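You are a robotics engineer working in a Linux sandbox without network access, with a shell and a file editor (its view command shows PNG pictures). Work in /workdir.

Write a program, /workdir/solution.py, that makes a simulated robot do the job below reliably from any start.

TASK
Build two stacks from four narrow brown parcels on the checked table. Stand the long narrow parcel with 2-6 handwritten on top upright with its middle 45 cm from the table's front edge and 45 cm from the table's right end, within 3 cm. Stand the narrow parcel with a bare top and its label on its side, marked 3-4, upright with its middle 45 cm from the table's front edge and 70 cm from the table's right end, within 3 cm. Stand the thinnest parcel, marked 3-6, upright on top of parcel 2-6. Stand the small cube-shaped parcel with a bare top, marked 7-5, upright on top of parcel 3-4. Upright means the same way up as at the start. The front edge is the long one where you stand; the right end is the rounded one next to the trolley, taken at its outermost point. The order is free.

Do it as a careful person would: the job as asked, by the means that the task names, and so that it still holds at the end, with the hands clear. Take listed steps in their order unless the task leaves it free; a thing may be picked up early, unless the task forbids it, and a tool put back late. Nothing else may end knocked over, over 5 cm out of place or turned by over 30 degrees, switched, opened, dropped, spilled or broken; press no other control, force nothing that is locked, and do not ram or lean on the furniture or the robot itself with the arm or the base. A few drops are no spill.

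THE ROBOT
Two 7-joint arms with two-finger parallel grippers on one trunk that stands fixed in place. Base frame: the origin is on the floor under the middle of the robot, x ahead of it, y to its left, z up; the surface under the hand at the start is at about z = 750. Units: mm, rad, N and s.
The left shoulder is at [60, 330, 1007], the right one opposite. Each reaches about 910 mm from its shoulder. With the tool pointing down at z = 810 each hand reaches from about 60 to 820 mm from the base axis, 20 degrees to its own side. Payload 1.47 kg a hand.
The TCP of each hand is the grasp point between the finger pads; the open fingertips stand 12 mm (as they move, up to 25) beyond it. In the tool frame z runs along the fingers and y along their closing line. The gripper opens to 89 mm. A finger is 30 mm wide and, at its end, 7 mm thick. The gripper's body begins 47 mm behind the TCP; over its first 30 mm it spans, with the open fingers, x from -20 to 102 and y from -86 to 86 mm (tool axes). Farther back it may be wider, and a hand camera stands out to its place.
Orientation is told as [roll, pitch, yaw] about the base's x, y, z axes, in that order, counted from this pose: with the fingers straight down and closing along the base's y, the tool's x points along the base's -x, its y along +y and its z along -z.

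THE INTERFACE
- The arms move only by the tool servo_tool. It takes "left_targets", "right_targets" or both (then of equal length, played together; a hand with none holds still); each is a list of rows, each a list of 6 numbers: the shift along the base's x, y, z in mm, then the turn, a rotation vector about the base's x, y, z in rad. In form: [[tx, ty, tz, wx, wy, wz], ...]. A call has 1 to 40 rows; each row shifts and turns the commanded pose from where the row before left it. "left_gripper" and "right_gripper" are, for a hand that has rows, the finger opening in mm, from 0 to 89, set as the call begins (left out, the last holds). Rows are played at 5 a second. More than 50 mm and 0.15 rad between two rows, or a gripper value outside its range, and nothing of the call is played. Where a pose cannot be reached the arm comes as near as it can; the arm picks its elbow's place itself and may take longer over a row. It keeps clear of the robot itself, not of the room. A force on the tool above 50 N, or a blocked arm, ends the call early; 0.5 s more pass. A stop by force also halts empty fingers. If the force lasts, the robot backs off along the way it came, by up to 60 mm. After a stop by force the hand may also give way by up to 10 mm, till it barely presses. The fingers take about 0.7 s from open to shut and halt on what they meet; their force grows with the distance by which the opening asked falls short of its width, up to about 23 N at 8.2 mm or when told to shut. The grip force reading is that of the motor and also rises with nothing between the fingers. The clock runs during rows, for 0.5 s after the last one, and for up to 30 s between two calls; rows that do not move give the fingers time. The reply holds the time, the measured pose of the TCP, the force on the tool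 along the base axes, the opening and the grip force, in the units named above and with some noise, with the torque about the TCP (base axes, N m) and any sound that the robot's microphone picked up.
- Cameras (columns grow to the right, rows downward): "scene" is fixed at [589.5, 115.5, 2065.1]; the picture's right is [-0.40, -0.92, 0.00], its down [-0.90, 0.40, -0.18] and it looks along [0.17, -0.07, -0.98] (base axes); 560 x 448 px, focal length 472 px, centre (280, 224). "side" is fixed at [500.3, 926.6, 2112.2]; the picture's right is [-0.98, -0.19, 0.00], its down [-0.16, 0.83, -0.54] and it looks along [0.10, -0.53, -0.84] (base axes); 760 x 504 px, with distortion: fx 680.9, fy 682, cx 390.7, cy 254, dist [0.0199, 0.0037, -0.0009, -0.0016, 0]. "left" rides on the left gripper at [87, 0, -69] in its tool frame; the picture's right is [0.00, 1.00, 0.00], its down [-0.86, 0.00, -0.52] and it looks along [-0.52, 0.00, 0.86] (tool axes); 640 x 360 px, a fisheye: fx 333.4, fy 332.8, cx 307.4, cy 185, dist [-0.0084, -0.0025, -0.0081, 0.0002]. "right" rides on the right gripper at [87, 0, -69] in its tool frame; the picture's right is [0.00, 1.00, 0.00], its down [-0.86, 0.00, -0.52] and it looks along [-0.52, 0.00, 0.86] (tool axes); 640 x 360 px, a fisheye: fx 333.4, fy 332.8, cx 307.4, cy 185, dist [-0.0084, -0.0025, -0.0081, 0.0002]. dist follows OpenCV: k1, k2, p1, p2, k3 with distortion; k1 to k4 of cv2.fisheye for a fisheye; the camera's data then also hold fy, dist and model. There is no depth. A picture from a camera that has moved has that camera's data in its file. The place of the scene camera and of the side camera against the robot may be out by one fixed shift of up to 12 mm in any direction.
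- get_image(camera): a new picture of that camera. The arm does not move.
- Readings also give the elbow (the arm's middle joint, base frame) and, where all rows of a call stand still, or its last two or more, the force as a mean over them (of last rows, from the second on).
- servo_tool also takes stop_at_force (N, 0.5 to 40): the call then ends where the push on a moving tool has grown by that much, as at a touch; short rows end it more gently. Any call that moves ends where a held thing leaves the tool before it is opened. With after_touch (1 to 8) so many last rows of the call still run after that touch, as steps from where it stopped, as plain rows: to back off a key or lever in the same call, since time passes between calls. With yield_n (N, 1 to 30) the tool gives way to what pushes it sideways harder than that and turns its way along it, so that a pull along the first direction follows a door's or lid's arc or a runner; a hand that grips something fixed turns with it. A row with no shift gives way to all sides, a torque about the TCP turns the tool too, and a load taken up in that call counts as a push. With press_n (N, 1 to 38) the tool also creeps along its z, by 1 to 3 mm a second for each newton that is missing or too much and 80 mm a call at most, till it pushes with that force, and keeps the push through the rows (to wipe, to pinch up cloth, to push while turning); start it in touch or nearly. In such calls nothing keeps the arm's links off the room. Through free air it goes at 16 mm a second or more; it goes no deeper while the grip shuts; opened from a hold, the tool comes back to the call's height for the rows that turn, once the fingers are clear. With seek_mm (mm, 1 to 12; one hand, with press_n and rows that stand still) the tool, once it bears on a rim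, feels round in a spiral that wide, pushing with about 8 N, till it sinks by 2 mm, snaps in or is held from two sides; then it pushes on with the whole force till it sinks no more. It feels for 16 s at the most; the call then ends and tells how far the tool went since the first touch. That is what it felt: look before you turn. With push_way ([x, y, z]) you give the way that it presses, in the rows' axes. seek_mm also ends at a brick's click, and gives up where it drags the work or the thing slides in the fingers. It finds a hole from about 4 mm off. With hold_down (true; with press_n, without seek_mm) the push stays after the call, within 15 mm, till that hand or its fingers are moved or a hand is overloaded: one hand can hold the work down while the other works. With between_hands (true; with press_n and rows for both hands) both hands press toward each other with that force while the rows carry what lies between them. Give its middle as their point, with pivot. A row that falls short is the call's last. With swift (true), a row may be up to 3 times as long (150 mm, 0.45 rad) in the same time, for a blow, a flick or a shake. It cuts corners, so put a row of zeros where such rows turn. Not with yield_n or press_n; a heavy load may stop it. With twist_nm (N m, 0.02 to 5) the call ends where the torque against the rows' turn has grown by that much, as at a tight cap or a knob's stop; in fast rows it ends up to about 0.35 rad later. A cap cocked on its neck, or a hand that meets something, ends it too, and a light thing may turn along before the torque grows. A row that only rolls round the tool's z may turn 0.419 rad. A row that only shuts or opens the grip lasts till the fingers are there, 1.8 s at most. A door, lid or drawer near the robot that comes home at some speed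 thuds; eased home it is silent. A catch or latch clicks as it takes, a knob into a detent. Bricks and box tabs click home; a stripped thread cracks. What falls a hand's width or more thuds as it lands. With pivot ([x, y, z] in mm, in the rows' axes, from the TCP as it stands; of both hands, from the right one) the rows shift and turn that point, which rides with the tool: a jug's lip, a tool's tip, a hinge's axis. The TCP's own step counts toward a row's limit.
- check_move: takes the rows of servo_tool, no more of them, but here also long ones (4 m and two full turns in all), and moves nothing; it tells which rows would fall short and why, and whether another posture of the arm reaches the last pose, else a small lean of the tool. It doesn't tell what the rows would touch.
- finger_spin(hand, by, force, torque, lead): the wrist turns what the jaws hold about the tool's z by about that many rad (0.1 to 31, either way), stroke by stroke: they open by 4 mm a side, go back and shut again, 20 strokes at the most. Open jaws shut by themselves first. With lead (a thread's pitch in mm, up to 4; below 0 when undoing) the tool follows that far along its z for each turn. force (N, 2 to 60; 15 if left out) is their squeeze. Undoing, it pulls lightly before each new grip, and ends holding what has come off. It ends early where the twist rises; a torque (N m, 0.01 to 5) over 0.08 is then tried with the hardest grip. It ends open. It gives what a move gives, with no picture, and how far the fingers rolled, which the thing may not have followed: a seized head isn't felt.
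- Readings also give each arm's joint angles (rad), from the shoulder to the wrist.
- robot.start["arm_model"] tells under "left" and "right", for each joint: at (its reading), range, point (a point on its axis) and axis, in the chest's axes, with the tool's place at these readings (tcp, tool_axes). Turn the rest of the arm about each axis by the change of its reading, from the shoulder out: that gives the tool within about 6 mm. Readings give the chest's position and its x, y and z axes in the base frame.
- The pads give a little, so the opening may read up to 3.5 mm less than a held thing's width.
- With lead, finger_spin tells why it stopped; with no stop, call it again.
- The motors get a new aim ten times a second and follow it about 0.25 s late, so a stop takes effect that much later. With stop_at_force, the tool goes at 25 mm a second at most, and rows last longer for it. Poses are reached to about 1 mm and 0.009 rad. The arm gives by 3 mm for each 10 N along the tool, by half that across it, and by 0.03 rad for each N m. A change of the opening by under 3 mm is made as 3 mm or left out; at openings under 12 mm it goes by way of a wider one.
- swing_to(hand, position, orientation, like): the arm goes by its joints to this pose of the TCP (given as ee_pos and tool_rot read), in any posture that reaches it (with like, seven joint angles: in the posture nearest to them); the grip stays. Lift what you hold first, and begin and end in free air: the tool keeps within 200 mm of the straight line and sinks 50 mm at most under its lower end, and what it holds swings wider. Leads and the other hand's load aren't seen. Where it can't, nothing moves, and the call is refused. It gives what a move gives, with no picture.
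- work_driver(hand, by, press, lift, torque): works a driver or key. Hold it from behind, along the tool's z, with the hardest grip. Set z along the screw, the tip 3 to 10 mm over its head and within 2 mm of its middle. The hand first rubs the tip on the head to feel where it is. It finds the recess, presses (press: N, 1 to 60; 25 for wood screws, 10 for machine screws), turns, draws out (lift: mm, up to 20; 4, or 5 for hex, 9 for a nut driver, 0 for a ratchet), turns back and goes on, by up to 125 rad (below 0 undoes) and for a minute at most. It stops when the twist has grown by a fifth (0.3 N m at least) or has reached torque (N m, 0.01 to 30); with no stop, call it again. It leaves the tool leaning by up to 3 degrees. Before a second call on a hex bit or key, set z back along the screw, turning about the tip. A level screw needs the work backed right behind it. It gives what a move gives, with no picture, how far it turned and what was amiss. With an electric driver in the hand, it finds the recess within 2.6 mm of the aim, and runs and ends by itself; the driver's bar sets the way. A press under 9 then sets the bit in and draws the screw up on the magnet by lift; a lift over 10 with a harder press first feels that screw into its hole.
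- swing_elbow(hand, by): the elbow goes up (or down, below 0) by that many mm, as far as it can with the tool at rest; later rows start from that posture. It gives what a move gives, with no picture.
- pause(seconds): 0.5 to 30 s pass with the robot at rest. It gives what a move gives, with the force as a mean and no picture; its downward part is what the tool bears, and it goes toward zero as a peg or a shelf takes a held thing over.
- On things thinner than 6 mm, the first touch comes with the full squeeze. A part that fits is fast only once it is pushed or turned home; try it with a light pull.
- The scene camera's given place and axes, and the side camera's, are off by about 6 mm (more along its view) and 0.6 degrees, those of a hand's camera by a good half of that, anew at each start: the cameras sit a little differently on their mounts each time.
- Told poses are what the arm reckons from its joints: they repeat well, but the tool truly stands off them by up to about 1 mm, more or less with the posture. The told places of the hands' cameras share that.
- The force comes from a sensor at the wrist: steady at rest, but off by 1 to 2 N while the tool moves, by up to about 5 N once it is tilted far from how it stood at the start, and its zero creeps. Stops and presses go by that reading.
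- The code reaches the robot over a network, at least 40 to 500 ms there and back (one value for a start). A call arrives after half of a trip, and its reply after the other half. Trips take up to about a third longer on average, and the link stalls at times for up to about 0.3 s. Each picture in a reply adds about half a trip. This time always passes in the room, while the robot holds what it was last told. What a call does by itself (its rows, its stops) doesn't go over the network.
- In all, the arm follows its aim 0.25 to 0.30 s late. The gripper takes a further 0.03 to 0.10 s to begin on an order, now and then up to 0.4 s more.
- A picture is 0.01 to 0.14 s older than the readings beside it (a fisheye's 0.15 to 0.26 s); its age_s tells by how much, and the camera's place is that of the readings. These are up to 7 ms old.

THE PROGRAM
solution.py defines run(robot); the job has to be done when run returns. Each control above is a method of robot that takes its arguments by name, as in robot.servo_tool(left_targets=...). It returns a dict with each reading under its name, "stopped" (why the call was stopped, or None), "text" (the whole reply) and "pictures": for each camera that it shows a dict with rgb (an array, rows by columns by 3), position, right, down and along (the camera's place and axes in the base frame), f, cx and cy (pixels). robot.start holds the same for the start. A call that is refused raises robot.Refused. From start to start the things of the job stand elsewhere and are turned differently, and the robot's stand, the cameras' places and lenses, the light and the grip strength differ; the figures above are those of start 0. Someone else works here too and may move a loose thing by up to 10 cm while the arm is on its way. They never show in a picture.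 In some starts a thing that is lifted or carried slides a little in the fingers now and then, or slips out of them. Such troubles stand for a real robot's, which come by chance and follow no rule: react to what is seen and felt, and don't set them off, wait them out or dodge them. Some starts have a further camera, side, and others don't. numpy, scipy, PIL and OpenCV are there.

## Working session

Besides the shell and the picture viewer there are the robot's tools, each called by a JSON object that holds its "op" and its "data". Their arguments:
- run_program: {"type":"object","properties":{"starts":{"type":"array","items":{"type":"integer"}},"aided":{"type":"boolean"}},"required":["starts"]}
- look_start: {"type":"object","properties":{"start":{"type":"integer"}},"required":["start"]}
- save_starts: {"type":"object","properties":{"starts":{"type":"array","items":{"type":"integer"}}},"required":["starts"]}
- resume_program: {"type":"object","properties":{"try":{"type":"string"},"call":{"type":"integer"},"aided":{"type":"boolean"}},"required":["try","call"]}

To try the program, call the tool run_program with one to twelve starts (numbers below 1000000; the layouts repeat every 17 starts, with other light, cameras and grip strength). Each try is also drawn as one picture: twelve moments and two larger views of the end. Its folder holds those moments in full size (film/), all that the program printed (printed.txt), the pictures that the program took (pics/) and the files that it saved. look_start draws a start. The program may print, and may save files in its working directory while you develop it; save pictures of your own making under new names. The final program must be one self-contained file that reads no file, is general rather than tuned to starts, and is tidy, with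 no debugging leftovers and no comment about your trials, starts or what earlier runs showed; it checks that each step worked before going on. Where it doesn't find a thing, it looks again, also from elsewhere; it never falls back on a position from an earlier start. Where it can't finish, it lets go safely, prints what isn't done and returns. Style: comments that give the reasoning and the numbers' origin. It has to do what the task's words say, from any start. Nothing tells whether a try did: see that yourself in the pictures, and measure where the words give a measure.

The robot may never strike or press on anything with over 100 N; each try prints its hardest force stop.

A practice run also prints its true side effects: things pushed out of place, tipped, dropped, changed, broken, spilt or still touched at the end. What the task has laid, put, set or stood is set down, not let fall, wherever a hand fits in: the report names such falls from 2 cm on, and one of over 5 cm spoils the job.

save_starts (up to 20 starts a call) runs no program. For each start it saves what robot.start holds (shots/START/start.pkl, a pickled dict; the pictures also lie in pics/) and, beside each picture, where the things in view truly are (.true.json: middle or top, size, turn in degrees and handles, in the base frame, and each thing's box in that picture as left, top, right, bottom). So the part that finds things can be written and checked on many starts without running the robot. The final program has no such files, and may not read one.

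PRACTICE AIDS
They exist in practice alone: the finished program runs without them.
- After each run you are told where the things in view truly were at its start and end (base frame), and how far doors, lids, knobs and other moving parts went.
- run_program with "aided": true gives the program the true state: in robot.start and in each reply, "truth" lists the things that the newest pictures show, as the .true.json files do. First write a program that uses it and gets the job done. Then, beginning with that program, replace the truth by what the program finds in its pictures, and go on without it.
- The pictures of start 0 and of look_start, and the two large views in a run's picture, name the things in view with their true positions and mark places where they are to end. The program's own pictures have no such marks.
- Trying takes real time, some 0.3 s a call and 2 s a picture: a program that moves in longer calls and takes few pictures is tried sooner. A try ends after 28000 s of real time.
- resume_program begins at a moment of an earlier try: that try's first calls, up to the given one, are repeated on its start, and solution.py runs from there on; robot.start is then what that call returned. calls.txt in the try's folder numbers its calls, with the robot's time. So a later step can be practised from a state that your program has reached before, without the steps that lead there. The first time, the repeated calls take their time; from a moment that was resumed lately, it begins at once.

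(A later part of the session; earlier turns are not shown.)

View /tmp/h.png

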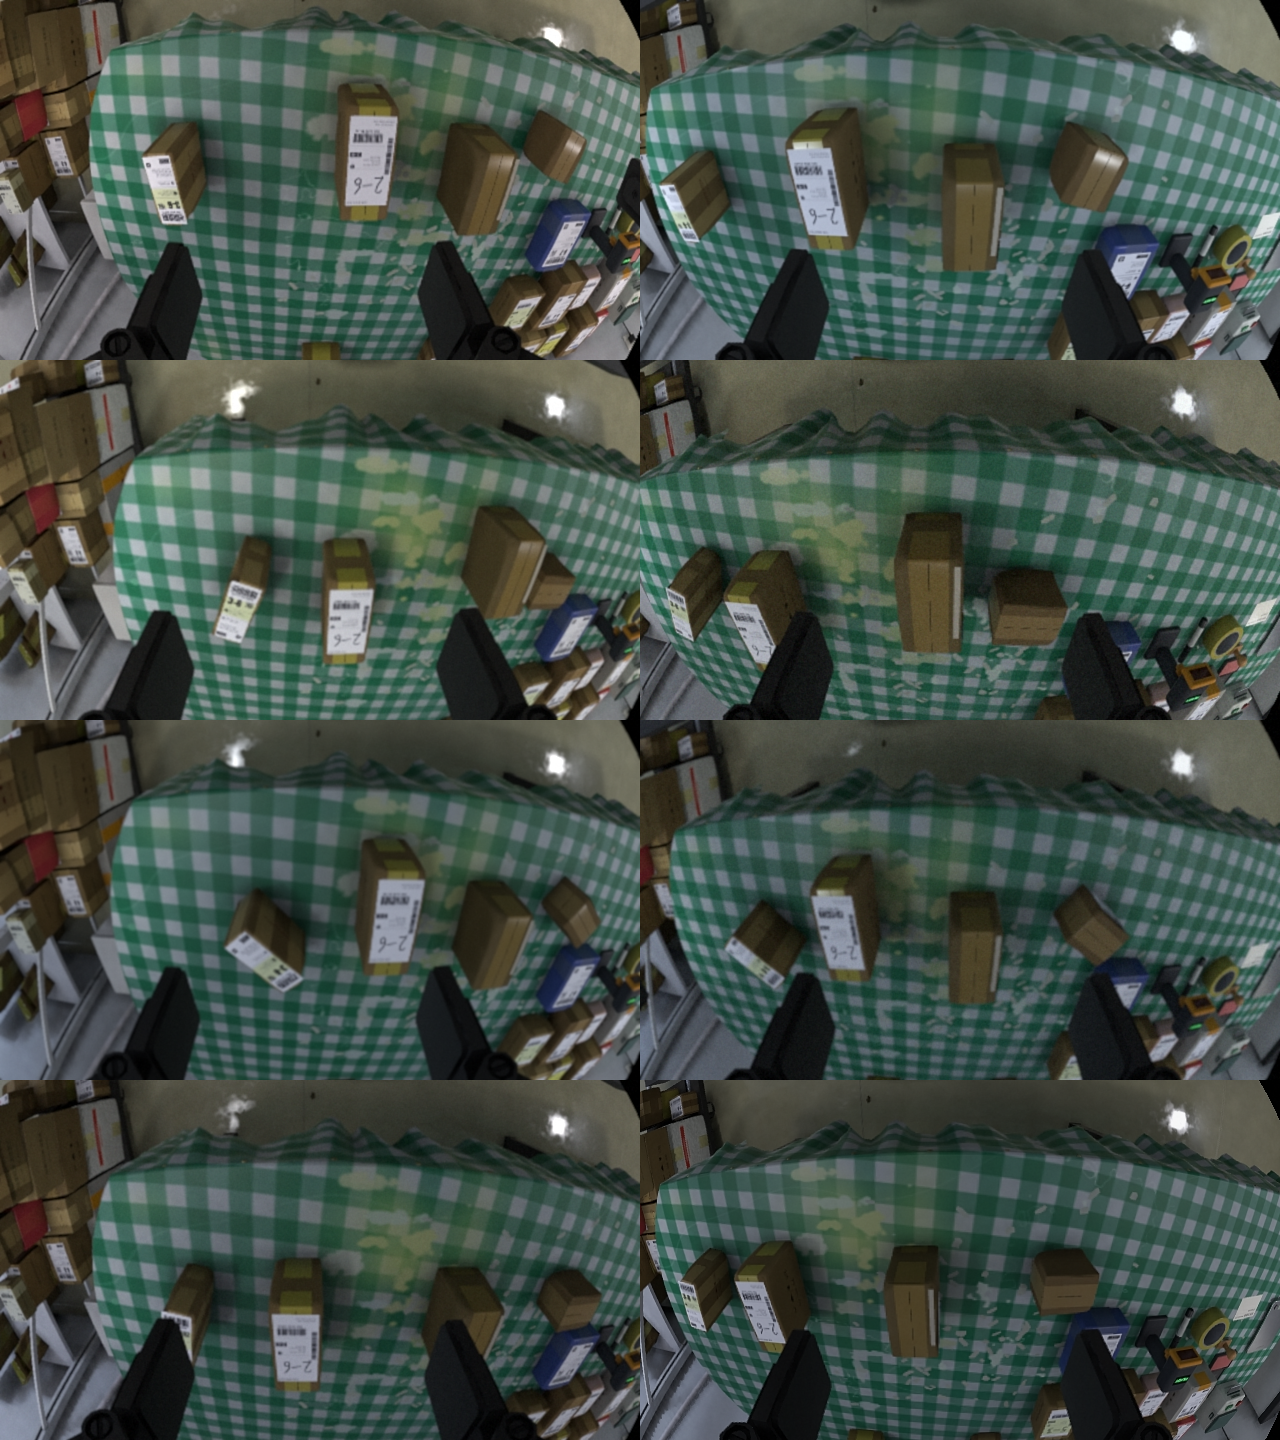

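View /tmp/l0.png

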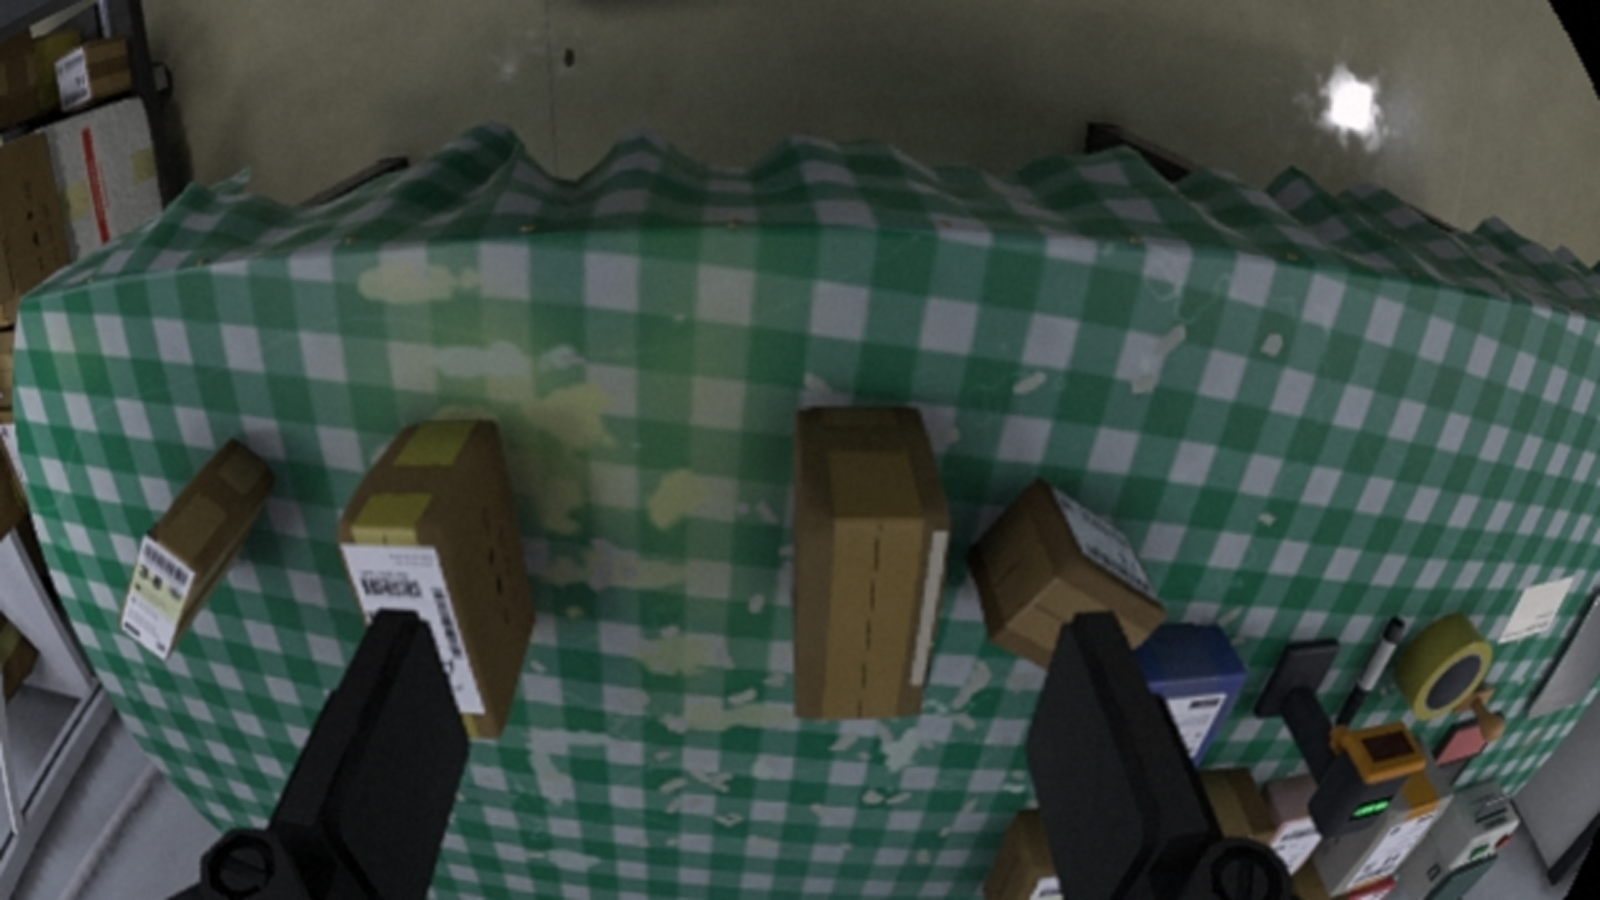

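{"op": "look_start", "data": {"start": 4}}

```text
clock: 0.0
left_ee_pos: [358.4, 157.9, 1102.4]
left_tool_rot: [0.0, 0.0, 0.0]
left_force: [0.0, 0.0, 0.0]
left_ft_torque: [0.0, 0.0, 0.0]
left_width: 88.7
left_finger_force: 0.1
left_joint angles: [0.963, -0.475, -0.326, 2.077, -0.148, 1.52, -2.464]
left_elbow: [23.0, 413.1, 1290.0]
right_ee_pos: [378.6, -97.5, 1167.4]
right_tool_rot: [-0.002, 0.0, 0.0]
right_force: [0.0, 0.0, 0.0]
right_ft_torque: [0.0, 0.0, 0.0]
right_width: 88.7
right_finger_force: 0.1
right_joint angles: [0.855, -0.232, -0.185, 1.702, -0.044, 1.669, -2.471]
right_elbow: [55.8, -349.0, 1304.0]
chest position: [0.0, 0.1, 1006.9]
chest axes: [[1.0, -0.0002, 0.0], [0.0002, 1.0, 0.0], [0.0, 0.0, 1.0]]
pictures: runs/002_start4/pics/000_scene.png, runs/002_start4/pics/000_right.png, runs/002_start4/pics/000_left.png, runs/002_start4/pics/000_side.png
```

View /workdir/runs/002_start4/pics/000_scene.png

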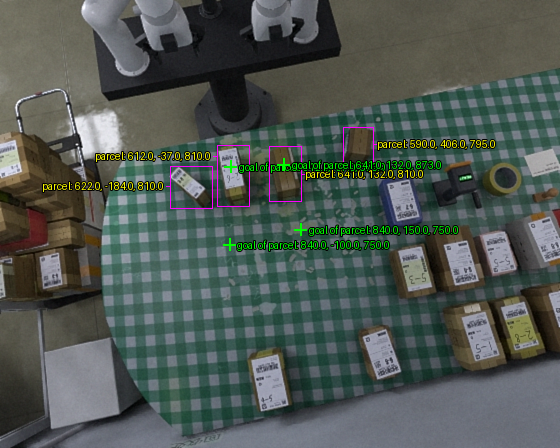

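```bash
cd /workdir; mkdir -p dev; cat > dev/geom.py <<'E'
import numpy as np, cv2, pickle, json
def project(p, P):
    P=np.asarray(P,float)
    R=np.array([p['right'],p['down'],p['along']],float)
    q=(P-np.asarray(p['position']))@R.T
    x,y,z=q[...,0],q[...,1],q[...,2]
    fx=p['f']; fy=p.get('fy',fx); m=p.get('model')
    if m=='fisheye':
        r=np.hypot(x,y)+1e-9; th=np.arctan2(r,z); k=p['dist']; t2=th*th
        d=th*(1+t2*(k[0]+t2*(k[1]+t2*(k[2]+t2*k[3]))))/r
        a,b=x*d,y*d
    else:
        a,b=x/z,y/z
        if 'dist' in p:
            k1,k2,p1,p2,k3=p['dist']; r2=a*a+b*b; g=1+r2*(k1+r2*(k2+r2*k3))
            a,b=a*g+2*p1*a*b+p2*(r2+2*a*a), b*g+p1*(r2+2*b*b)+2*p2*a*b
    return np.stack([fx*a+p['cx'],fy*b+p['cy']],-1)
def ortho(p,z,x0,x1,y0,y1,step):
    xs=np.arange(x1,x0,-step); ys=np.arange(y1,y0,-step)
    X,Y=np.meshgrid(xs,ys,indexing='ij')
    uv=project(p,np.stack([X,Y,np.full_like(X,z,dtype=float)],-1)).astype(np.float32)
    return cv2.remap(p['rgb'],uv[...,0],uv[...,1],cv2.INTER_LINEAR)
def load(s):
    st=pickle.load(open(f'/workdir/shots/{s}/start.pkl','rb'))
    t=json.load(open(f'/workdir/shots/{s}/pics/000_scene.true.json'))['things']
    return st,t
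E
python3 - <<'E'
import sys; sys.path.insert(0,'dev')
from geom import *
out=[]
for s in [0,4,5,13]:
    st,t=load(s)
    tb=[x for x in t if 'top' in x][0]['top']
    dx,dy=tb[0]-960,tb[1]-60
    im=ortho(st['pictures']['scene'],750,250+dx,1400+dx,-700+dy,900+dy,2.).copy()
    def px(x,y): return (int((900-y)/2),int((1400-x)/2))
    cv2.line(im,px(340,-700),px(340,900),(255,0,0),1); cv2.line(im,px(250,-550),px(1400,-550),(255,0,0),1)
    cv2.circle(im,px(790,-100),4,(255,0,0)); cv2.circle(im,px(790,150),4,(255,0,0))
    out.append(im)
cv2.imwrite('/tmp/o.png',np.vstack([np.hstack(out[:2]),np.hstack(out[2:])])[...,::-1])
E
```

```text
(no output)
```

View /tmp/o.png

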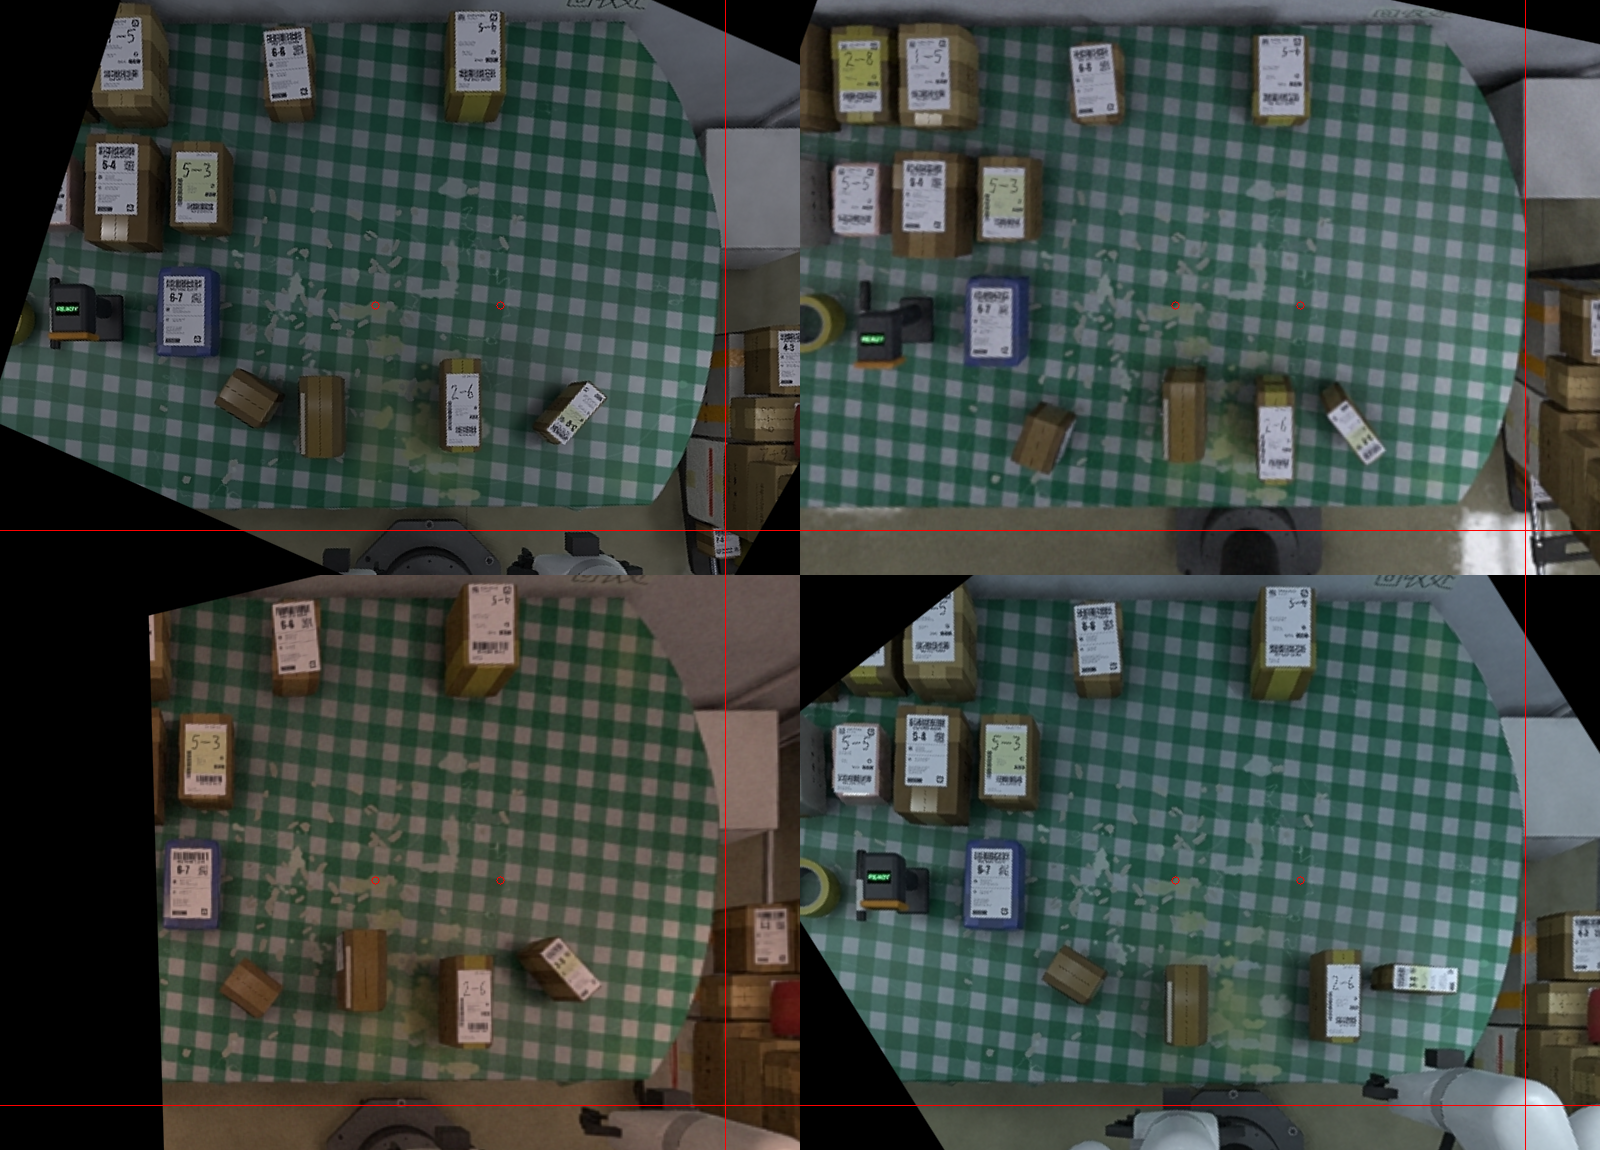

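```bash
cd /workdir; python3 - <<'E'
import sys; sys.path.insert(0,'dev')
from geom import *
out=[]
for s in [0,13]:
    st,t=load(s)
    tb=[x for x in t if 'top' in x][0]['top']
    dx,dy=tb[0]-960,tb[1]-60
    for c in ['right','left','side']:
        im=ortho(st['pictures'][c],750,200+dx,950+dx,-700+dy,500+dy,1.5).copy()
        im=np.clip(im*1.5,0,255).astype(np.uint8)
        def px(x,y): return (int((500-y)/1.5),int((950-x)/1.5))
        for x in (340,390): cv2.line(im,px(x,-700),px(x,900),(255,0,0),1)
        cv2.line(im,px(200,-550),px(1400,-550),(255,0,0),1)
        cv2.circle(im,px(790,-100),4,(255,0,0)); cv2.circle(im,px(790,150),4,(255,0,0))
        out.append(im)
cv2.imwrite('/tmp/o.png',np.hstack([np.vstack(out[:3]),np.vstack(out[3:])])[...,::-1])
E
```

```text
(no output)
```

View /tmp/o.png

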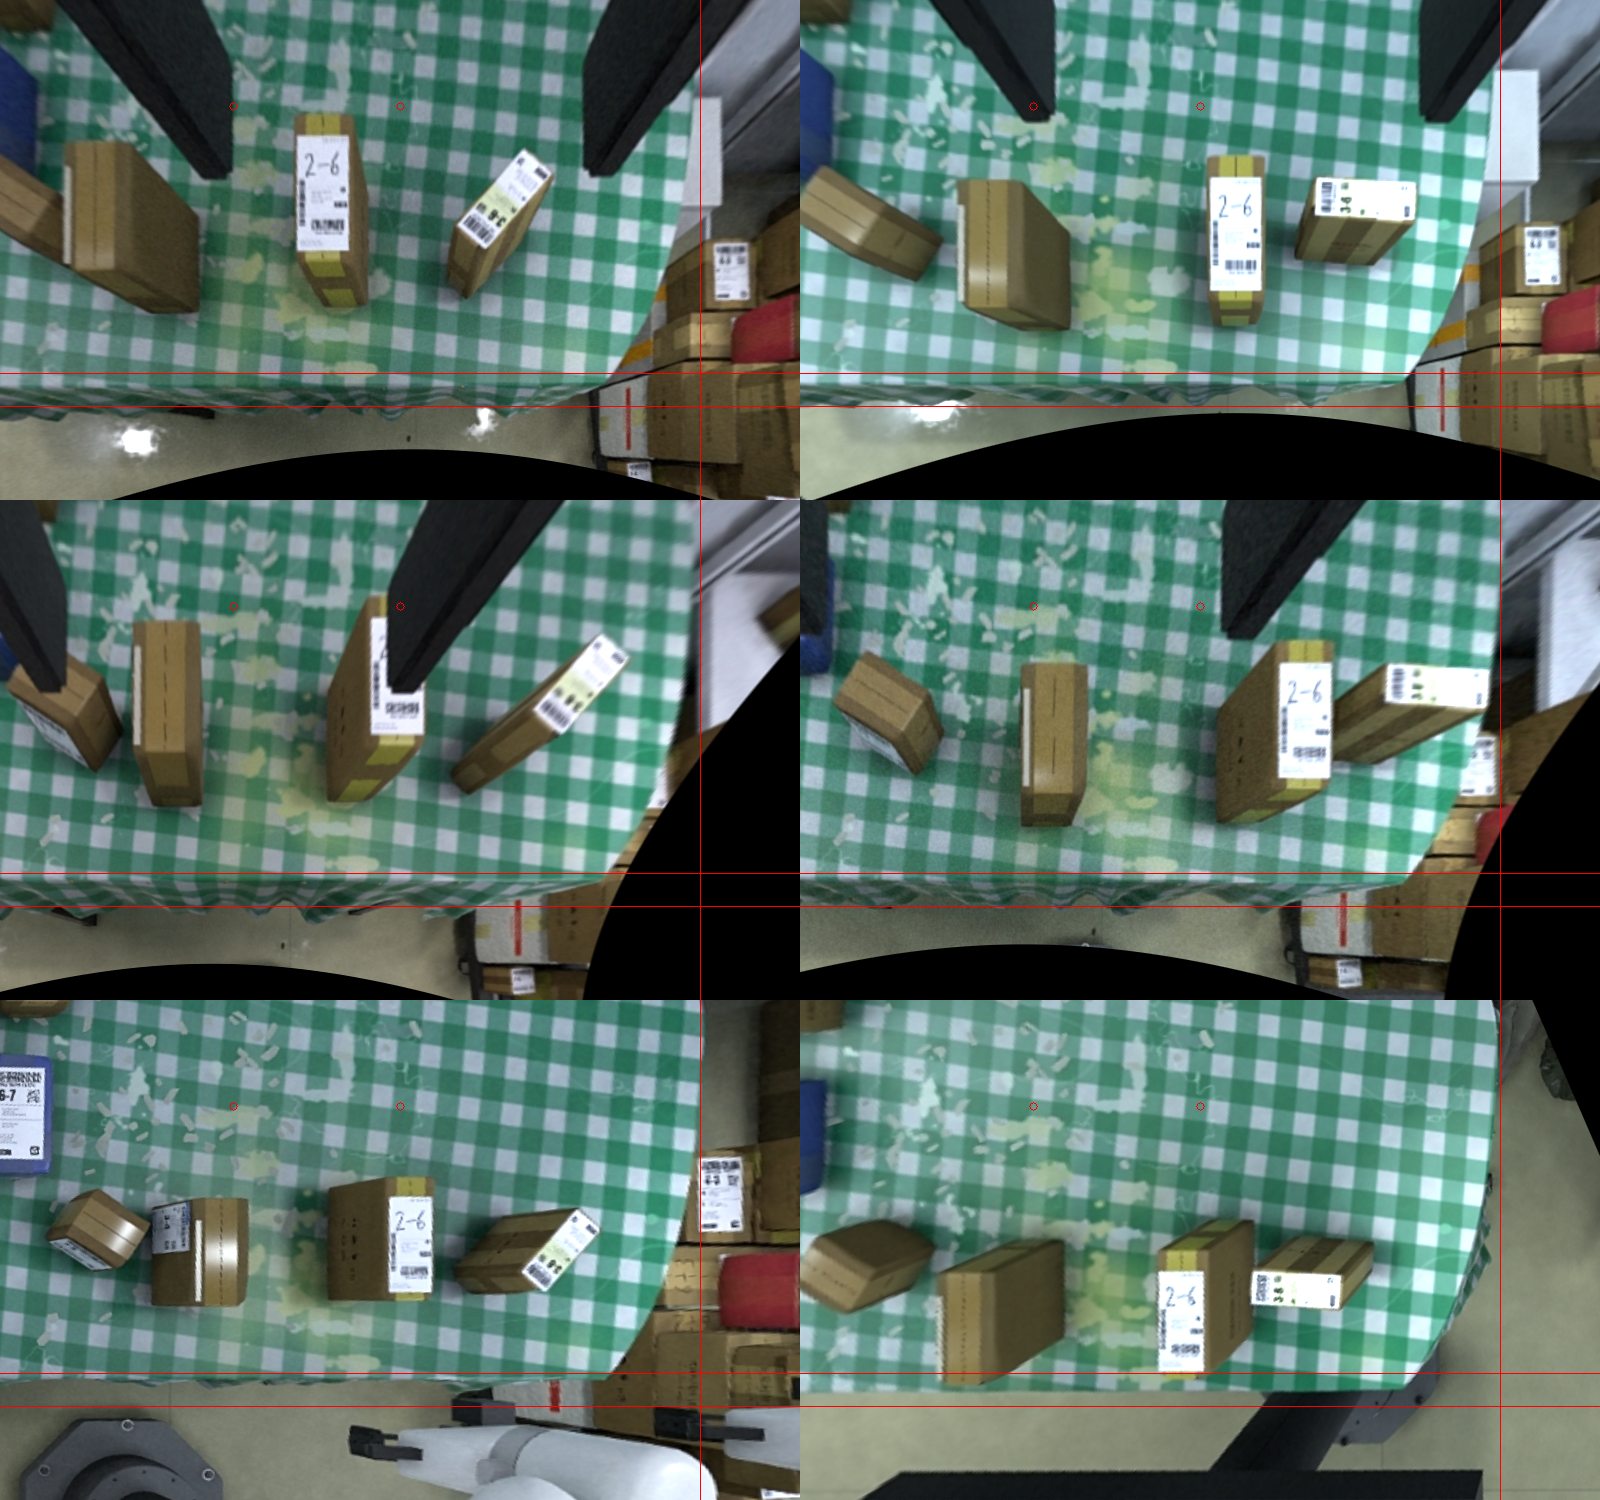

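```bash
cd /workdir; cat > solution.py <<'E'
import numpy as np, pickle
from scipy.spatial.transform import Rotation as Rot
R0=np.diag([-1.,1,-1])
def pose(r,h): return np.array(r[h+'_ee_pos']), Rot.from_euler('xyz',r[h+'_tool_rot']).as_matrix()@R0
def ori(az,t): return Rot.from_euler('z',az).as_matrix()@Rot.from_euler('y',-t).as_matrix()@Rot.from_euler('z',np.pi).as_matrix()@R0
def rows(p0,Ra,p1,Rb,n=None):
    w=Rot.from_matrix(Rb@Ra.T).as_rotvec(); d=np.array(p1)-p0
    n=n or int(max(1,np.ceil(np.linalg.norm(d)/30),np.ceil(np.linalg.norm(w)/.12)))
    return [list(np.r_[d,w]/n)]*n
def run(robot):
    r=robot.start
    print(r.keys()); print(r.get('truth'))
    L=np.array([380,330,1130])-r['left_ee_pos']; Rr=np.array([380,-330,1130])-r['right_ee_pos']
    n=24
    r=robot.servo_tool(left_targets=[list(L/n)+[0,0,np.pi/n]]*n,right_targets=[list(Rr/n)+[0,0,-np.pi/n]]*n)
    print(r['text']); print(r.keys(), list(r['pictures']))
    for h,s in (('left',1),('right',-1)):
        p,R=pose(r,h); r=robot.servo_tool(**{h+'_targets':rows(p,R,[450,s*330,1050],ori(0,.6))})
        print(r['text'])
    for h,s in (('left',1),('right',-1)):
        p,R=pose(r,h)
        for t in (.4,.6,.8):
            c=robot.check_move(**{h+'_targets':rows(p,R,[700,s*200,1000],ori(-s*.2,t),1)+rows(np.array([700,s*200,1000]),ori(-s*.2,t),[860,s*100,1000],ori(-s*.2,t),8)})
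            print(h,t,{k:v for k,v in c.items()})
    for c in ('left','right','scene'):
        g=robot.get_image(camera=c); print(g.keys(), g['text'], g.get('truth'))
    g=robot.pause(seconds=.5); print(g['text'])
E
```

```text
(no output)
```

{"op": "run_program", "data": {"starts": [4], "aided": true}}

```text
start 4: the program ran to its end; ended at 14 s after 13 calls; force stops 0; side effects: none; picture: runs/003_start4/film.png
truly, at the start (base frame, mm): parcel middle [612.0, -37.0, 810.0], turned -90.0 degrees; sorting table top [1010.0, 60.0, 750.0], turned -90.0 degrees; parcel middle [641.0, 132.0, 810.0], turned -90.0 degrees; parcel middle [622.0, -184.0, 810.0], turned 36.0 degrees; parcel middle [590.0, 406.0, 795.0], turned 69.0 degrees
truly, at the end (base frame, mm): parcel middle [612.0, -37.0, 810.0], turned -90.0 degrees; sorting table top [1010.0, 60.0, 750.0], turned -90.0 degrees; parcel middle [641.0, 132.0, 810.0], turned -90.0 degrees; parcel middle [622.0, -184.0, 810.0], turned 36.0 degrees; parcel middle [590.0, 406.0, 795.0], turned 69.0 degrees
 'foot_top_z': [750.0, 870.0]}, {'name': 'parcel', 'centre': [622.0, -184.0, 810.0], 'size': [122.0, 48.0, 120.0], 'yaw': 36.0, 'tilt': 0, 'foot_top_z': [750.0, 870.0]}, {'name': 'parcel', 'centre': [590.0, 406.0, 795.0], 'size': [81.0, 94.0, 90.0], 'yaw': 69.0, 'tilt': 0, 'foot_top_z': [750.0, 840.0]}]
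dict_keys(['stopped', 'text', 'taken', 'truth', 'pictures']) taken [{'name': 'parcel', 'centre': [612.0, -37.0, 810.0], 'size': [70.0, 170.0, 120.0], 'yaw': -90.0, 'tilt': 0, 'foot_top_z': [750.0, 870.0]}, {'name': 'sorting table', 'top': [1010.0, 60.0, 750.0], 'size': [840.0, 600.0], 'yaw': -90.0}, {'name': 'parcel', 'centre': [641.0, 132.0, 810.0], 'size': [79.0, 149.0, 120.0], 'yaw': -90.0, 'tilt': 0, 'foot_top_z': [750.0, 870.0]}, {'name': 'parcel', 'centre': [622.0, -184.0, 810.0], 'size': [122.0, 48.0, 120.0], 'yaw': 36.0, 'tilt': 0, 'foot_top_z': [750.0, 870.0]}, {'name': 'parcel', 'centre': [590.0, 406.0, 795.0], 'size': [81.0, 94.0, 90.0], 'yaw': 69.0, 'tilt': 0, 'foot_top_z': [750.0, 840.0]}]
dict_keys(['stopped', 'text', 'taken', 'truth', 'pictures']) taken [{'name': 'parcel', 'centre': [612.0, -37.0, 810.0], 'size': [70.0, 170.0, 120.0], 'yaw': -90.0, 'tilt': 0, 'foot_top_z': [750.0, 870.0]}, {'name': 'sorting table', 'top': [1010.0, 60.0, 750.0], 'size': [840.0, 600.0], 'yaw': -90.0}, {'name': 'parcel', 'centre': [641.0, 132.0, 810.0], 'size': [79.0, 149.0, 120.0], 'yaw': -90.0, 'tilt': 0, 'foot_top_z': [750.0, 870.0]}, {'name': 'parcel', 'centre': [622.0, -184.0, 810.0], 'size': [122.0, 48.0, 120.0], 'yaw': 36.0, 'tilt': 0, 'foot_top_z': [750.0, 870.0]}, {'name': 'parcel', 'centre': [590.0, 406.0, 795.0], 'size': [81.0, 94.0, 90.0], 'yaw': 69.0, 'tilt': 0, 'foot_top_z': [750.0, 840.0]}]
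clock: 13.6
left_ee_pos: [449.8, 329.8, 1050.0]
left_tool_rot: [-0.002, 0.599, 3.14]
left_force: [-1.1, 0.6, -0.9]
left_mean force: [-0.97, 0.6, -1.08]
left_ft_torque: [-0.08, -0.21, -0.04]
left_width: 88.7
left_finger_force: 0.1
left_joint angles: [0.105, -0.747, -0.096, 2.67, -0.127, 0.621, 0.096]
left_elbow: [-98.9, 352.1, 1257.9]
right_ee_pos: [450.2, -330.8, 1049.7]
right_tool_rot: [0.002, 0.604, 3.14]
right_force: [-0.8, 0.5, -0.5]
right_mean force: [-0.8, 0.29, -0.32]
right_ft_torque: [-0.07, -0.15, -0.03]
right_width: 88.7
right_finger_force: 0.1
right_joint angles: [0.093, -0.749, -0.087, 2.677, -0.117, 0.609, 0.087]
right_elbow: [-100.0, -349.2, 1257.0]
chest position: [0.0, 0.1, 1006.9]
chest axes: [[1.0, 0.0, 0.0], [0.0, 1.0, 0.0], [0.0, 0.0, 1.0]]
```

```bash
cd /workdir; ls runs/003_start4 runs/003_start4/pics; cat runs/003_start4/calls.txt | cut -c1-200; grep -v "^chest\|truth\|elbow\|torque\|finger_force" runs/003_start4/printed.txt | cut -c1-700 | head -70
```

```text
runs/003_start4:
calls.txt
film
film.png
pics
printed.txt
solution.py

runs/003_start4/pics:
000_left.json
000_left.png
000_right.json
000_right.png
000_scene.json
000_scene.png
000_side.json
000_side.png
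012_left.json
012_left.png
013_right.json
013_right.png
014_scene.json
014_scene.png
1 5.5 s servo_tool
2 7.5 s servo_tool
3 9.5 s servo_tool
4 9.8 s check_move
5 10.0 s check_move
6 10.3 s check_move
7 10.6 s check_move
8 10.8 s check_move
9 11.1 s check_move
10 11.4 s get_image
11 11.8 s get_image
12 12.2 s get_image
13 13.6 s pause
[{'name': 'parcel', 'centre': [612.0, -37.0, 810.0], 'size': [70.0, 170.0, 120.0], 'yaw': -90.0, 'tilt': 0, 'foot_top_z': [750.0, 870.0]}, {'name': 'sorting table', 'top': [1010.0, 60.0, 750.0], 'size': [840.0, 600.0], 'yaw': -90.0}, {'name': 'parcel', 'centre': [641.0, 132.0, 810.0], 'size': [79.0, 149.0, 120.0], 'yaw': -90.0, 'tilt': 0, 'foot_top_z': [750.0, 870.0]}, {'name': 'parcel', 'centre': [622.0, -184.0, 810.0], 'size': [122.0, 48.0, 120.0], 'yaw': 36.0, 'tilt': 0, 'foot_top_z': [750.0, 870.0]}, {'name': 'parcel', 'centre': [590.0, 406.0, 795.0], 'size': [81.0, 94.0, 90.0], 'yaw': 69.0, 'tilt': 0, 'foot_top_z': [750.0, 840.0]}]
clock: 5.5
left_ee_pos: [380.2, 330.6, 1128.7]
left_tool_rot: [0.004, 0.0, -3.14]
left_force: [-0.3, -0.3, -0.2]
left_width: 88.7
left_joint angles: [0.119, -0.508, -0.087, 2.049, -0.038, 1.599, 0.044]
right_ee_pos: [381.2, -330.1, 1129.3]
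right_tool_rot: [-0.003, -0.002, 3.142]
right_force: [0.0, 0.1, -0.2]
right_width: 88.7
right_joint angles: [0.106, -0.503, -0.077, 2.044, -0.033, 1.6, 0.038]
left joints allow a turn about the tool's z of: [4.538, -4.363]
right joints allow a turn about the tool's z of: [4.363, -4.538]
clock: 7.5
left_ee_pos: [449.9, 329.7, 1050.1]
left_tool_rot: [-0.002, 0.595, 3.14]
left_force: [-0.9, 0.3, -0.5]
left_width: 88.7
left_joint angles: [0.105, -0.745, -0.096, 2.667, -0.127, 0.623, 0.094]
right_ee_pos: [381.1, -329.9, 1129.3]
right_tool_rot: [-0.002, -0.002, -3.138]
right_force: [-0.1, 0.0, 0.1]
right_width: 88.7
right_joint angles: [0.106, -0.503, -0.077, 2.044, -0.035, 1.6, 0.037]
left joints allow a turn about the tool's z of: [3.84, -3.84]
clock: 9.5
left_ee_pos: [449.8, 329.8, 1050.0]
left_tool_rot: [-0.002, 0.599, 3.14]
left_force: [-0.8, 0.7, -1.0]
left_width: 88.7
left_joint angles: [0.105, -0.747, -0.096, 2.67, -0.127, 0.621, 0.094]
right_ee_pos: [450.2, -330.8, 1050.0]
right_tool_rot: [0.002, 0.602, 3.14]
right_force: [-1.0, 0.1, -0.3]
right_width: 88.7
right_joint angles: [0.093, -0.749, -0.087, 2.674, -0.117, 0.614, 0.087]
right joints allow a turn about the tool's z of: [3.84, -3.84]
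clock: 13.6
left_ee_pos: [449.8, 329.8, 1050.0]
left_tool_rot: [-0.002, 0.599, 3.14]
left_force: [-1.1, 0.6, -0.9]
left_mean force: [-0.97, 0.6, -1.08]
left_width: 88.7
left_joint angles: [0.105, -0.747, -0.096, 2.67, -0.127, 0.621, 0.096]
right_ee_pos: [450.2, -330.8, 1049.7]
right_tool_rot: [0.002, 0.604, 3.14]
right_force: [-0.8, 0.5, -0.5]
right_mean force: [-0.8, 0.29, -0.32]
right_width: 88.7
right_joint angles: [0.093, -0.749, -0.087, 2.677, -0.117, 0.609, 0.087]
```

View /workdir/runs/003_start4/film.png

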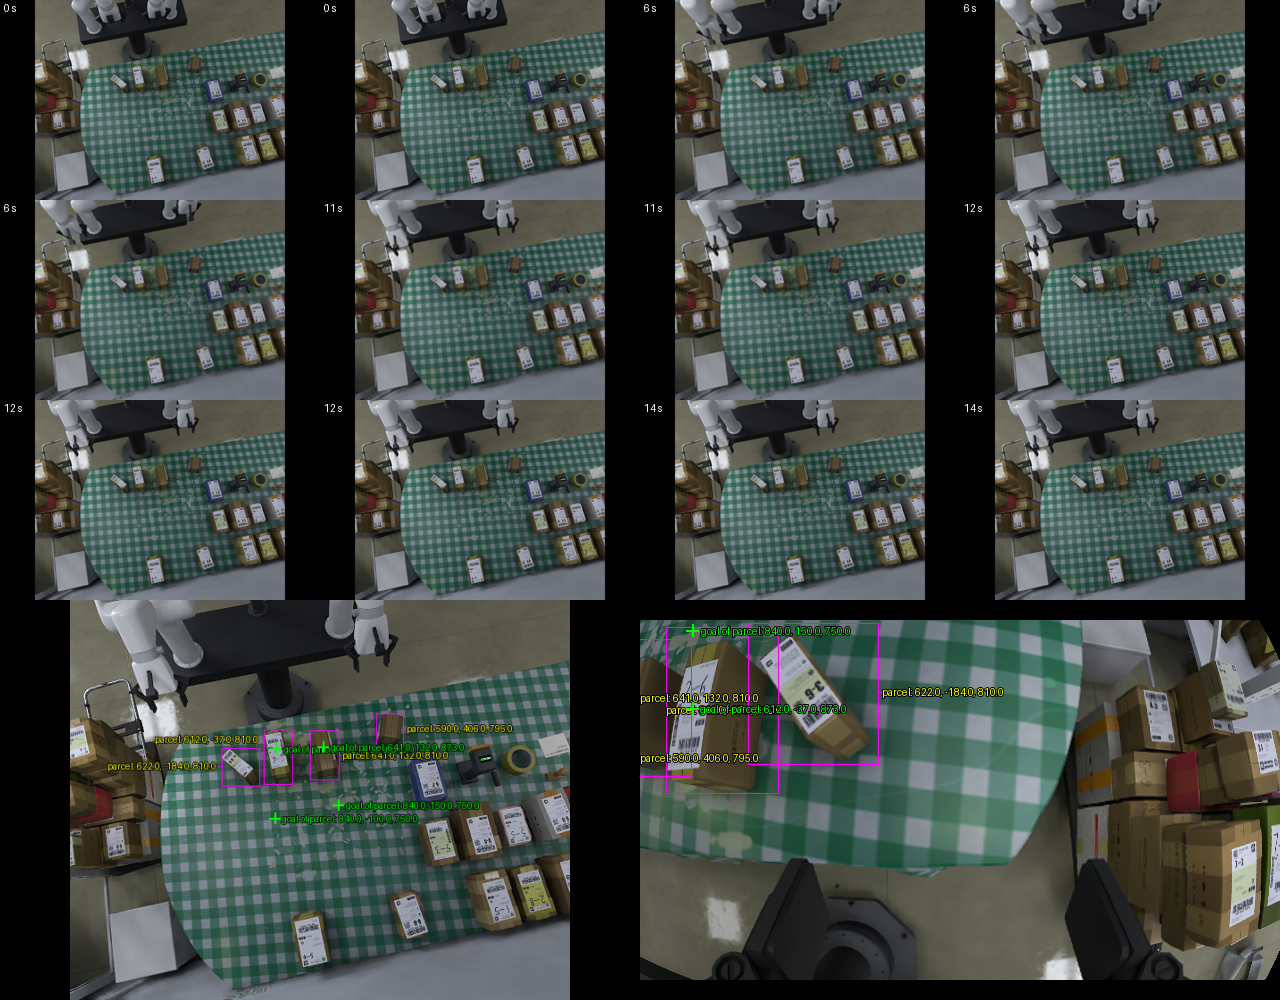

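```bash
cd /workdir; grep -E "^(left|right) 0\." runs/003_start4/printed.txt | sed "s/'truth'.*//" | cut -c1-900; grep -n "dict_keys" runs/003_start4/printed.txt | cut -c1-900 | head -3
```

```text
left 0.4 {'stopped': None, 'text': 'left hand would fall short: row 8, 9 (row 8: the arm is stretched; short by 24.0 mm and 0.0 rad; no clear posture reaches the last pose from here; it does with the tool turned by [-0.105, -0.506, 0.0] rad about the base axes)', 'left hand would fall short': 'row 8, 9 (row 8: the arm is stretched; short by 24.0 mm and 0.0 rad; no clear posture reaches the last pose from here; it does with the tool turned by [-0.105, -0.506, 0.0] rad about the base axes)', 
left 0.6 {'stopped': None, 'text': 'every row is in reach', 'every row is in reach': '', 
left 0.8 {'stopped': None, 'text': 'every row is in reach', 'every row is in reach': '', 
right 0.4 {'stopped': None, 'text': 'right hand would fall short: row 8, 9 (row 8: the arm is stretched; short by 24.0 mm and 0.0 rad; no clear posture reaches the last pose from here; it does with the tool turned by [0.105, -0.506, 0.0] rad about the base axes)', 'right hand would fall short': 'row 8, 9 (row 8: the arm is stretched; short by 24.0 mm and 0.0 rad; no clear posture reaches the last pose from here; it does with the tool turned by [0.105, -0.506, 0.0] rad about the base axes)', 
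right 0.6 {'stopped': None, 'text': 'every row is in reach', 'every row is in reach': '', 
right 0.8 {'stopped': None, 'text': 'every row is in reach', 'every row is in reach': '', 
1:dict_keys(['stopped', 'text', 'clock', 'left_ee_pos', 'left_tool_rot', 'left_force', 'left_ft_torque', 'left_width', 'left_finger_force', 'left_joint angles', 'left_elbow', 'right_ee_pos', 'right_tool_rot', 'right_force', 'right_ft_torque', 'right_width', 'right_finger_force', 'right_joint angles', 'right_elbow', 'chest position', 'chest axes', 'truth', 'pictures', 'arm_model'])
24:dict_keys(['stopped', 'text', 'clock', 'left_ee_pos', 'left_tool_rot', 'left_force', 'left_ft_torque', 'left_width', 'left_finger_force', 'left_joint angles', 'left_elbow', 'right_ee_pos', 'right_tool_rot', 'right_force', 'right_ft_torque', 'right_width', 'right_finger_force', 'right_joint angles', 'right_elbow', "left joints allow a turn about the tool's z of", "right joints allow a turn about the tool's z of", 'chest position', 'chest axes', 'truth', 'pictures']) []
71:dict_keys(['stopped', 'text', 'taken', 'truth', 'pictures']) taken [{'name': 'parcel', 'centre': [612.0, -37.0, 810.0], 'size': [70.0, 170.0, 120.0], 'yaw': -90.0, 'tilt': 0, 'foot_top_z': [750.0, 870.0]}, {'name': 'sorting table', 'top': [1010.0, 60.0, 750.0], 'size': [840.0, 600.0], 'yaw': -90.0}, {'name': 'parcel', 'centre': [641.0, 132.0, 810.0], 'size': [79.0, 149.0, 120.0], 'yaw': -90.0, 'tilt': 0, 'foot_top_z': [750.0, 870.0]}, {'name': 'parcel', 'centre': [622.0, -184.0, 810.0], 'size': [122.0, 48.0, 120.0], 'yaw': 36.0, 'tilt': 0, 'foot_top_z': [750.0, 870.0]}, {'name': 'parcel', 'centre': [590.0, 406.0, 795.0], 'size': [81.0, 94.0, 90.0], 'yaw': 69.0, 'tilt': 0, 'foot_top_z': [750.0, 840.0]}]
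```

```bash
cd /workdir; cat > solution.py <<'E'
import numpy as np, pickle
from scipy.spatial.transform import Rotation as Rot
R0=np.diag([-1.,1,-1])
SH={'left':np.array([60,330.]),'right':np.array([60,-330.])}
def wrap(a): return (a+np.pi)%(2*np.pi)-np.pi
def ori(az,t): return Rot.from_euler('z',az).as_matrix()@Rot.from_euler('y',-t).as_matrix()@Rot.from_euler('z',np.pi).as_matrix()@R0
SZ={'2-6':(170,70,120),'3-4':(149,79,120),'3-6':(122,48,120),'7-5':(94,81,90)}
class B:
    def __init__(s,robot): s.robot=robot; s.r=robot.start; s.log=[]; s.truth=robot.start['truth']
    def pose(s,h): return np.array(s.r[h+'_ee_pos']), Rot.from_euler('xyz',s.r[h+'_tool_rot']).as_matrix()@R0
    def say(s,h,tag):
        r=s.r; print(f"{r['clock']:6.1f} {tag:10s}",h,r[h+'_ee_pos'],r[h+'_tool_rot'],'F',r[h+'_force'],'T',r[h+'_ft_torque'],'w',r[h+'_width'],r[h+'_finger_force'],r['stopped'],r[h+'_joint angles'],[k for k in r if 'sound' in k or 'hear' in k])
    def move(s,h,p1,Rb=None,step=30,tag='move',**kw):
        p0,Ra=s.pose(h); Rb=Ra if Rb is None else Rb
        w=Rot.from_matrix(Rb@Ra.T).as_rotvec(); d=np.array(p1)-p0
        n=min(40,int(max(1,np.ceil(np.linalg.norm(d)/step),np.ceil(np.linalg.norm(w)/.12))))
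        s.r=s.robot.servo_tool(**{h+'_targets':[list(np.r_[d,w]/n)]*n},**kw); s.say(h,tag)
    def grip(s,h,w):
        s.r=s.robot.servo_tool(**{h+'_targets':[[0]*6]*4,h+'_gripper':w}); s.say(h,'grip')
    def pic(s,c,tag):
        g=s.robot.get_image(camera=c); s.truth=g['truth']
        s.log.append(dict(tag=tag,cam=c,pic=g['pictures'][c],truth=g['truth'],read={k:v for k,v in s.r.items() if k not in('pictures','truth','arm_model')}))
    def find(s,name):
        for t in s.truth:
            if t['name']=='parcel' and sorted(t['size'])==sorted(SZ[name]):
                print('   truth',name,t['centre'],t['yaw'],t['tilt'])
                return np.array(t['centre']),np.radians(t['yaw']+(90 if t['size'][1]>t['size'][0] else 0))
def reach(t,z): return np.sqrt(645**2-(z+247*np.cos(t)-76*np.sin(t)-1007)**2)+247*np.sin(t)+76*np.cos(t)
def run(robot):
    b=B(robot); r=robot.start
    tb=[t for t in r['truth'] if 'top' in t][0]['top']
    L=np.array([380,330,1130])-r['left_ee_pos']; Rr=np.array([380,-330,1130])-r['right_ee_pos']
    n=24
    b.r=robot.servo_tool(left_targets=[list(L/n)+[0,0,np.pi/n]]*n,right_targets=[list(Rr/n)+[0,0,-np.pi/n]]*n)
    for h,name,under in (('right','2-6',None),('left','3-4',None),('right','3-6','2-6'),('left','7-5','3-4')):
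        b.pic('scene','before '+name)
        goal=np.array([tb[0]-150,tb[1]+(-160 if h=='right' else 90)]); base=750 if under is None else 870
        if under: goal=b.find(under)[0][:2]
        H=SZ[name][2]
        d=goal-SH[h]; gaz=np.arctan2(d[1],d[0])
        t=next(t for t in np.radians(np.arange(20,60,2.5)) if reach(t,base+H)>np.linalg.norm(d))
        depth=47*np.cos(t)-20*np.sin(t)-5
        print(name,'tilt',np.degrees(t),'depth',depth)
        c,yaw=b.find(name)
        rad=np.arctan2(*(c[:2]-SH[h])[::-1]); az=min((wrap(yaw),wrap(yaw+np.pi)),key=lambda a:abs(wrap(a-rad)))
        R=ori(az,t); top=750+H
        b.move(h,[c[0],c[1],1080],R); b.pic(h,'high '+name)
        b.move(h,[c[0],c[1],top+70],R); b.pic(h,'low '+name); b.pic('scene','low '+name)
        c,yaw=b.find(name)
        az=min((wrap(yaw),wrap(yaw+np.pi)),key=lambda a:abs(wrap(a-az))); R=ori(az,t)
        b.move(h,[c[0],c[1],top+30],R); b.pic(h,'near '+name)
        b.move(h,[c[0],c[1],top-depth],R,step=10,stop_at_force=6,tag='down'); b.pic(h,'around '+name)
        b.grip(h,0); b.pic(h,'gripped '+name)
        b.move(h,[c[0],c[1],top-depth+20],R,step=8,tag='lift')
        b.r=robot.pause(seconds=.5); b.say(h,'weigh'); b.pic(h,'lifted '+name); b.find(name)
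        z=base+H-depth+20
        if under:
            b.move(h,[c[0],c[1],z],R,step=20)
        else:
            b.move(h,[goal[0]-60,c[1],z],R,step=20)
        R=ori(gaz*.7,t)
        b.move(h,[goal[0],goal[1],z],R,step=20); b.pic(h,'over '+name); b.find(name)
        b.move(h,[goal[0],goal[1],z-30],R,step=3,stop_at_force=4,tag='set'); b.pic(h,'set '+name); b.find(name)
        b.grip(h,89)
        p,R=b.pose(h)
        b.move(h,p-80*R[:,2]+[0,0,20],R,step=15); b.pic(h,'left '+name); b.find(name)
        b.move(h,[450,SH[h][1],1130],ori(0,.5))
    b.pic('scene','end')
    pickle.dump(b.log,open('log.pkl','wb'))
E
```

```text
(no output)
```

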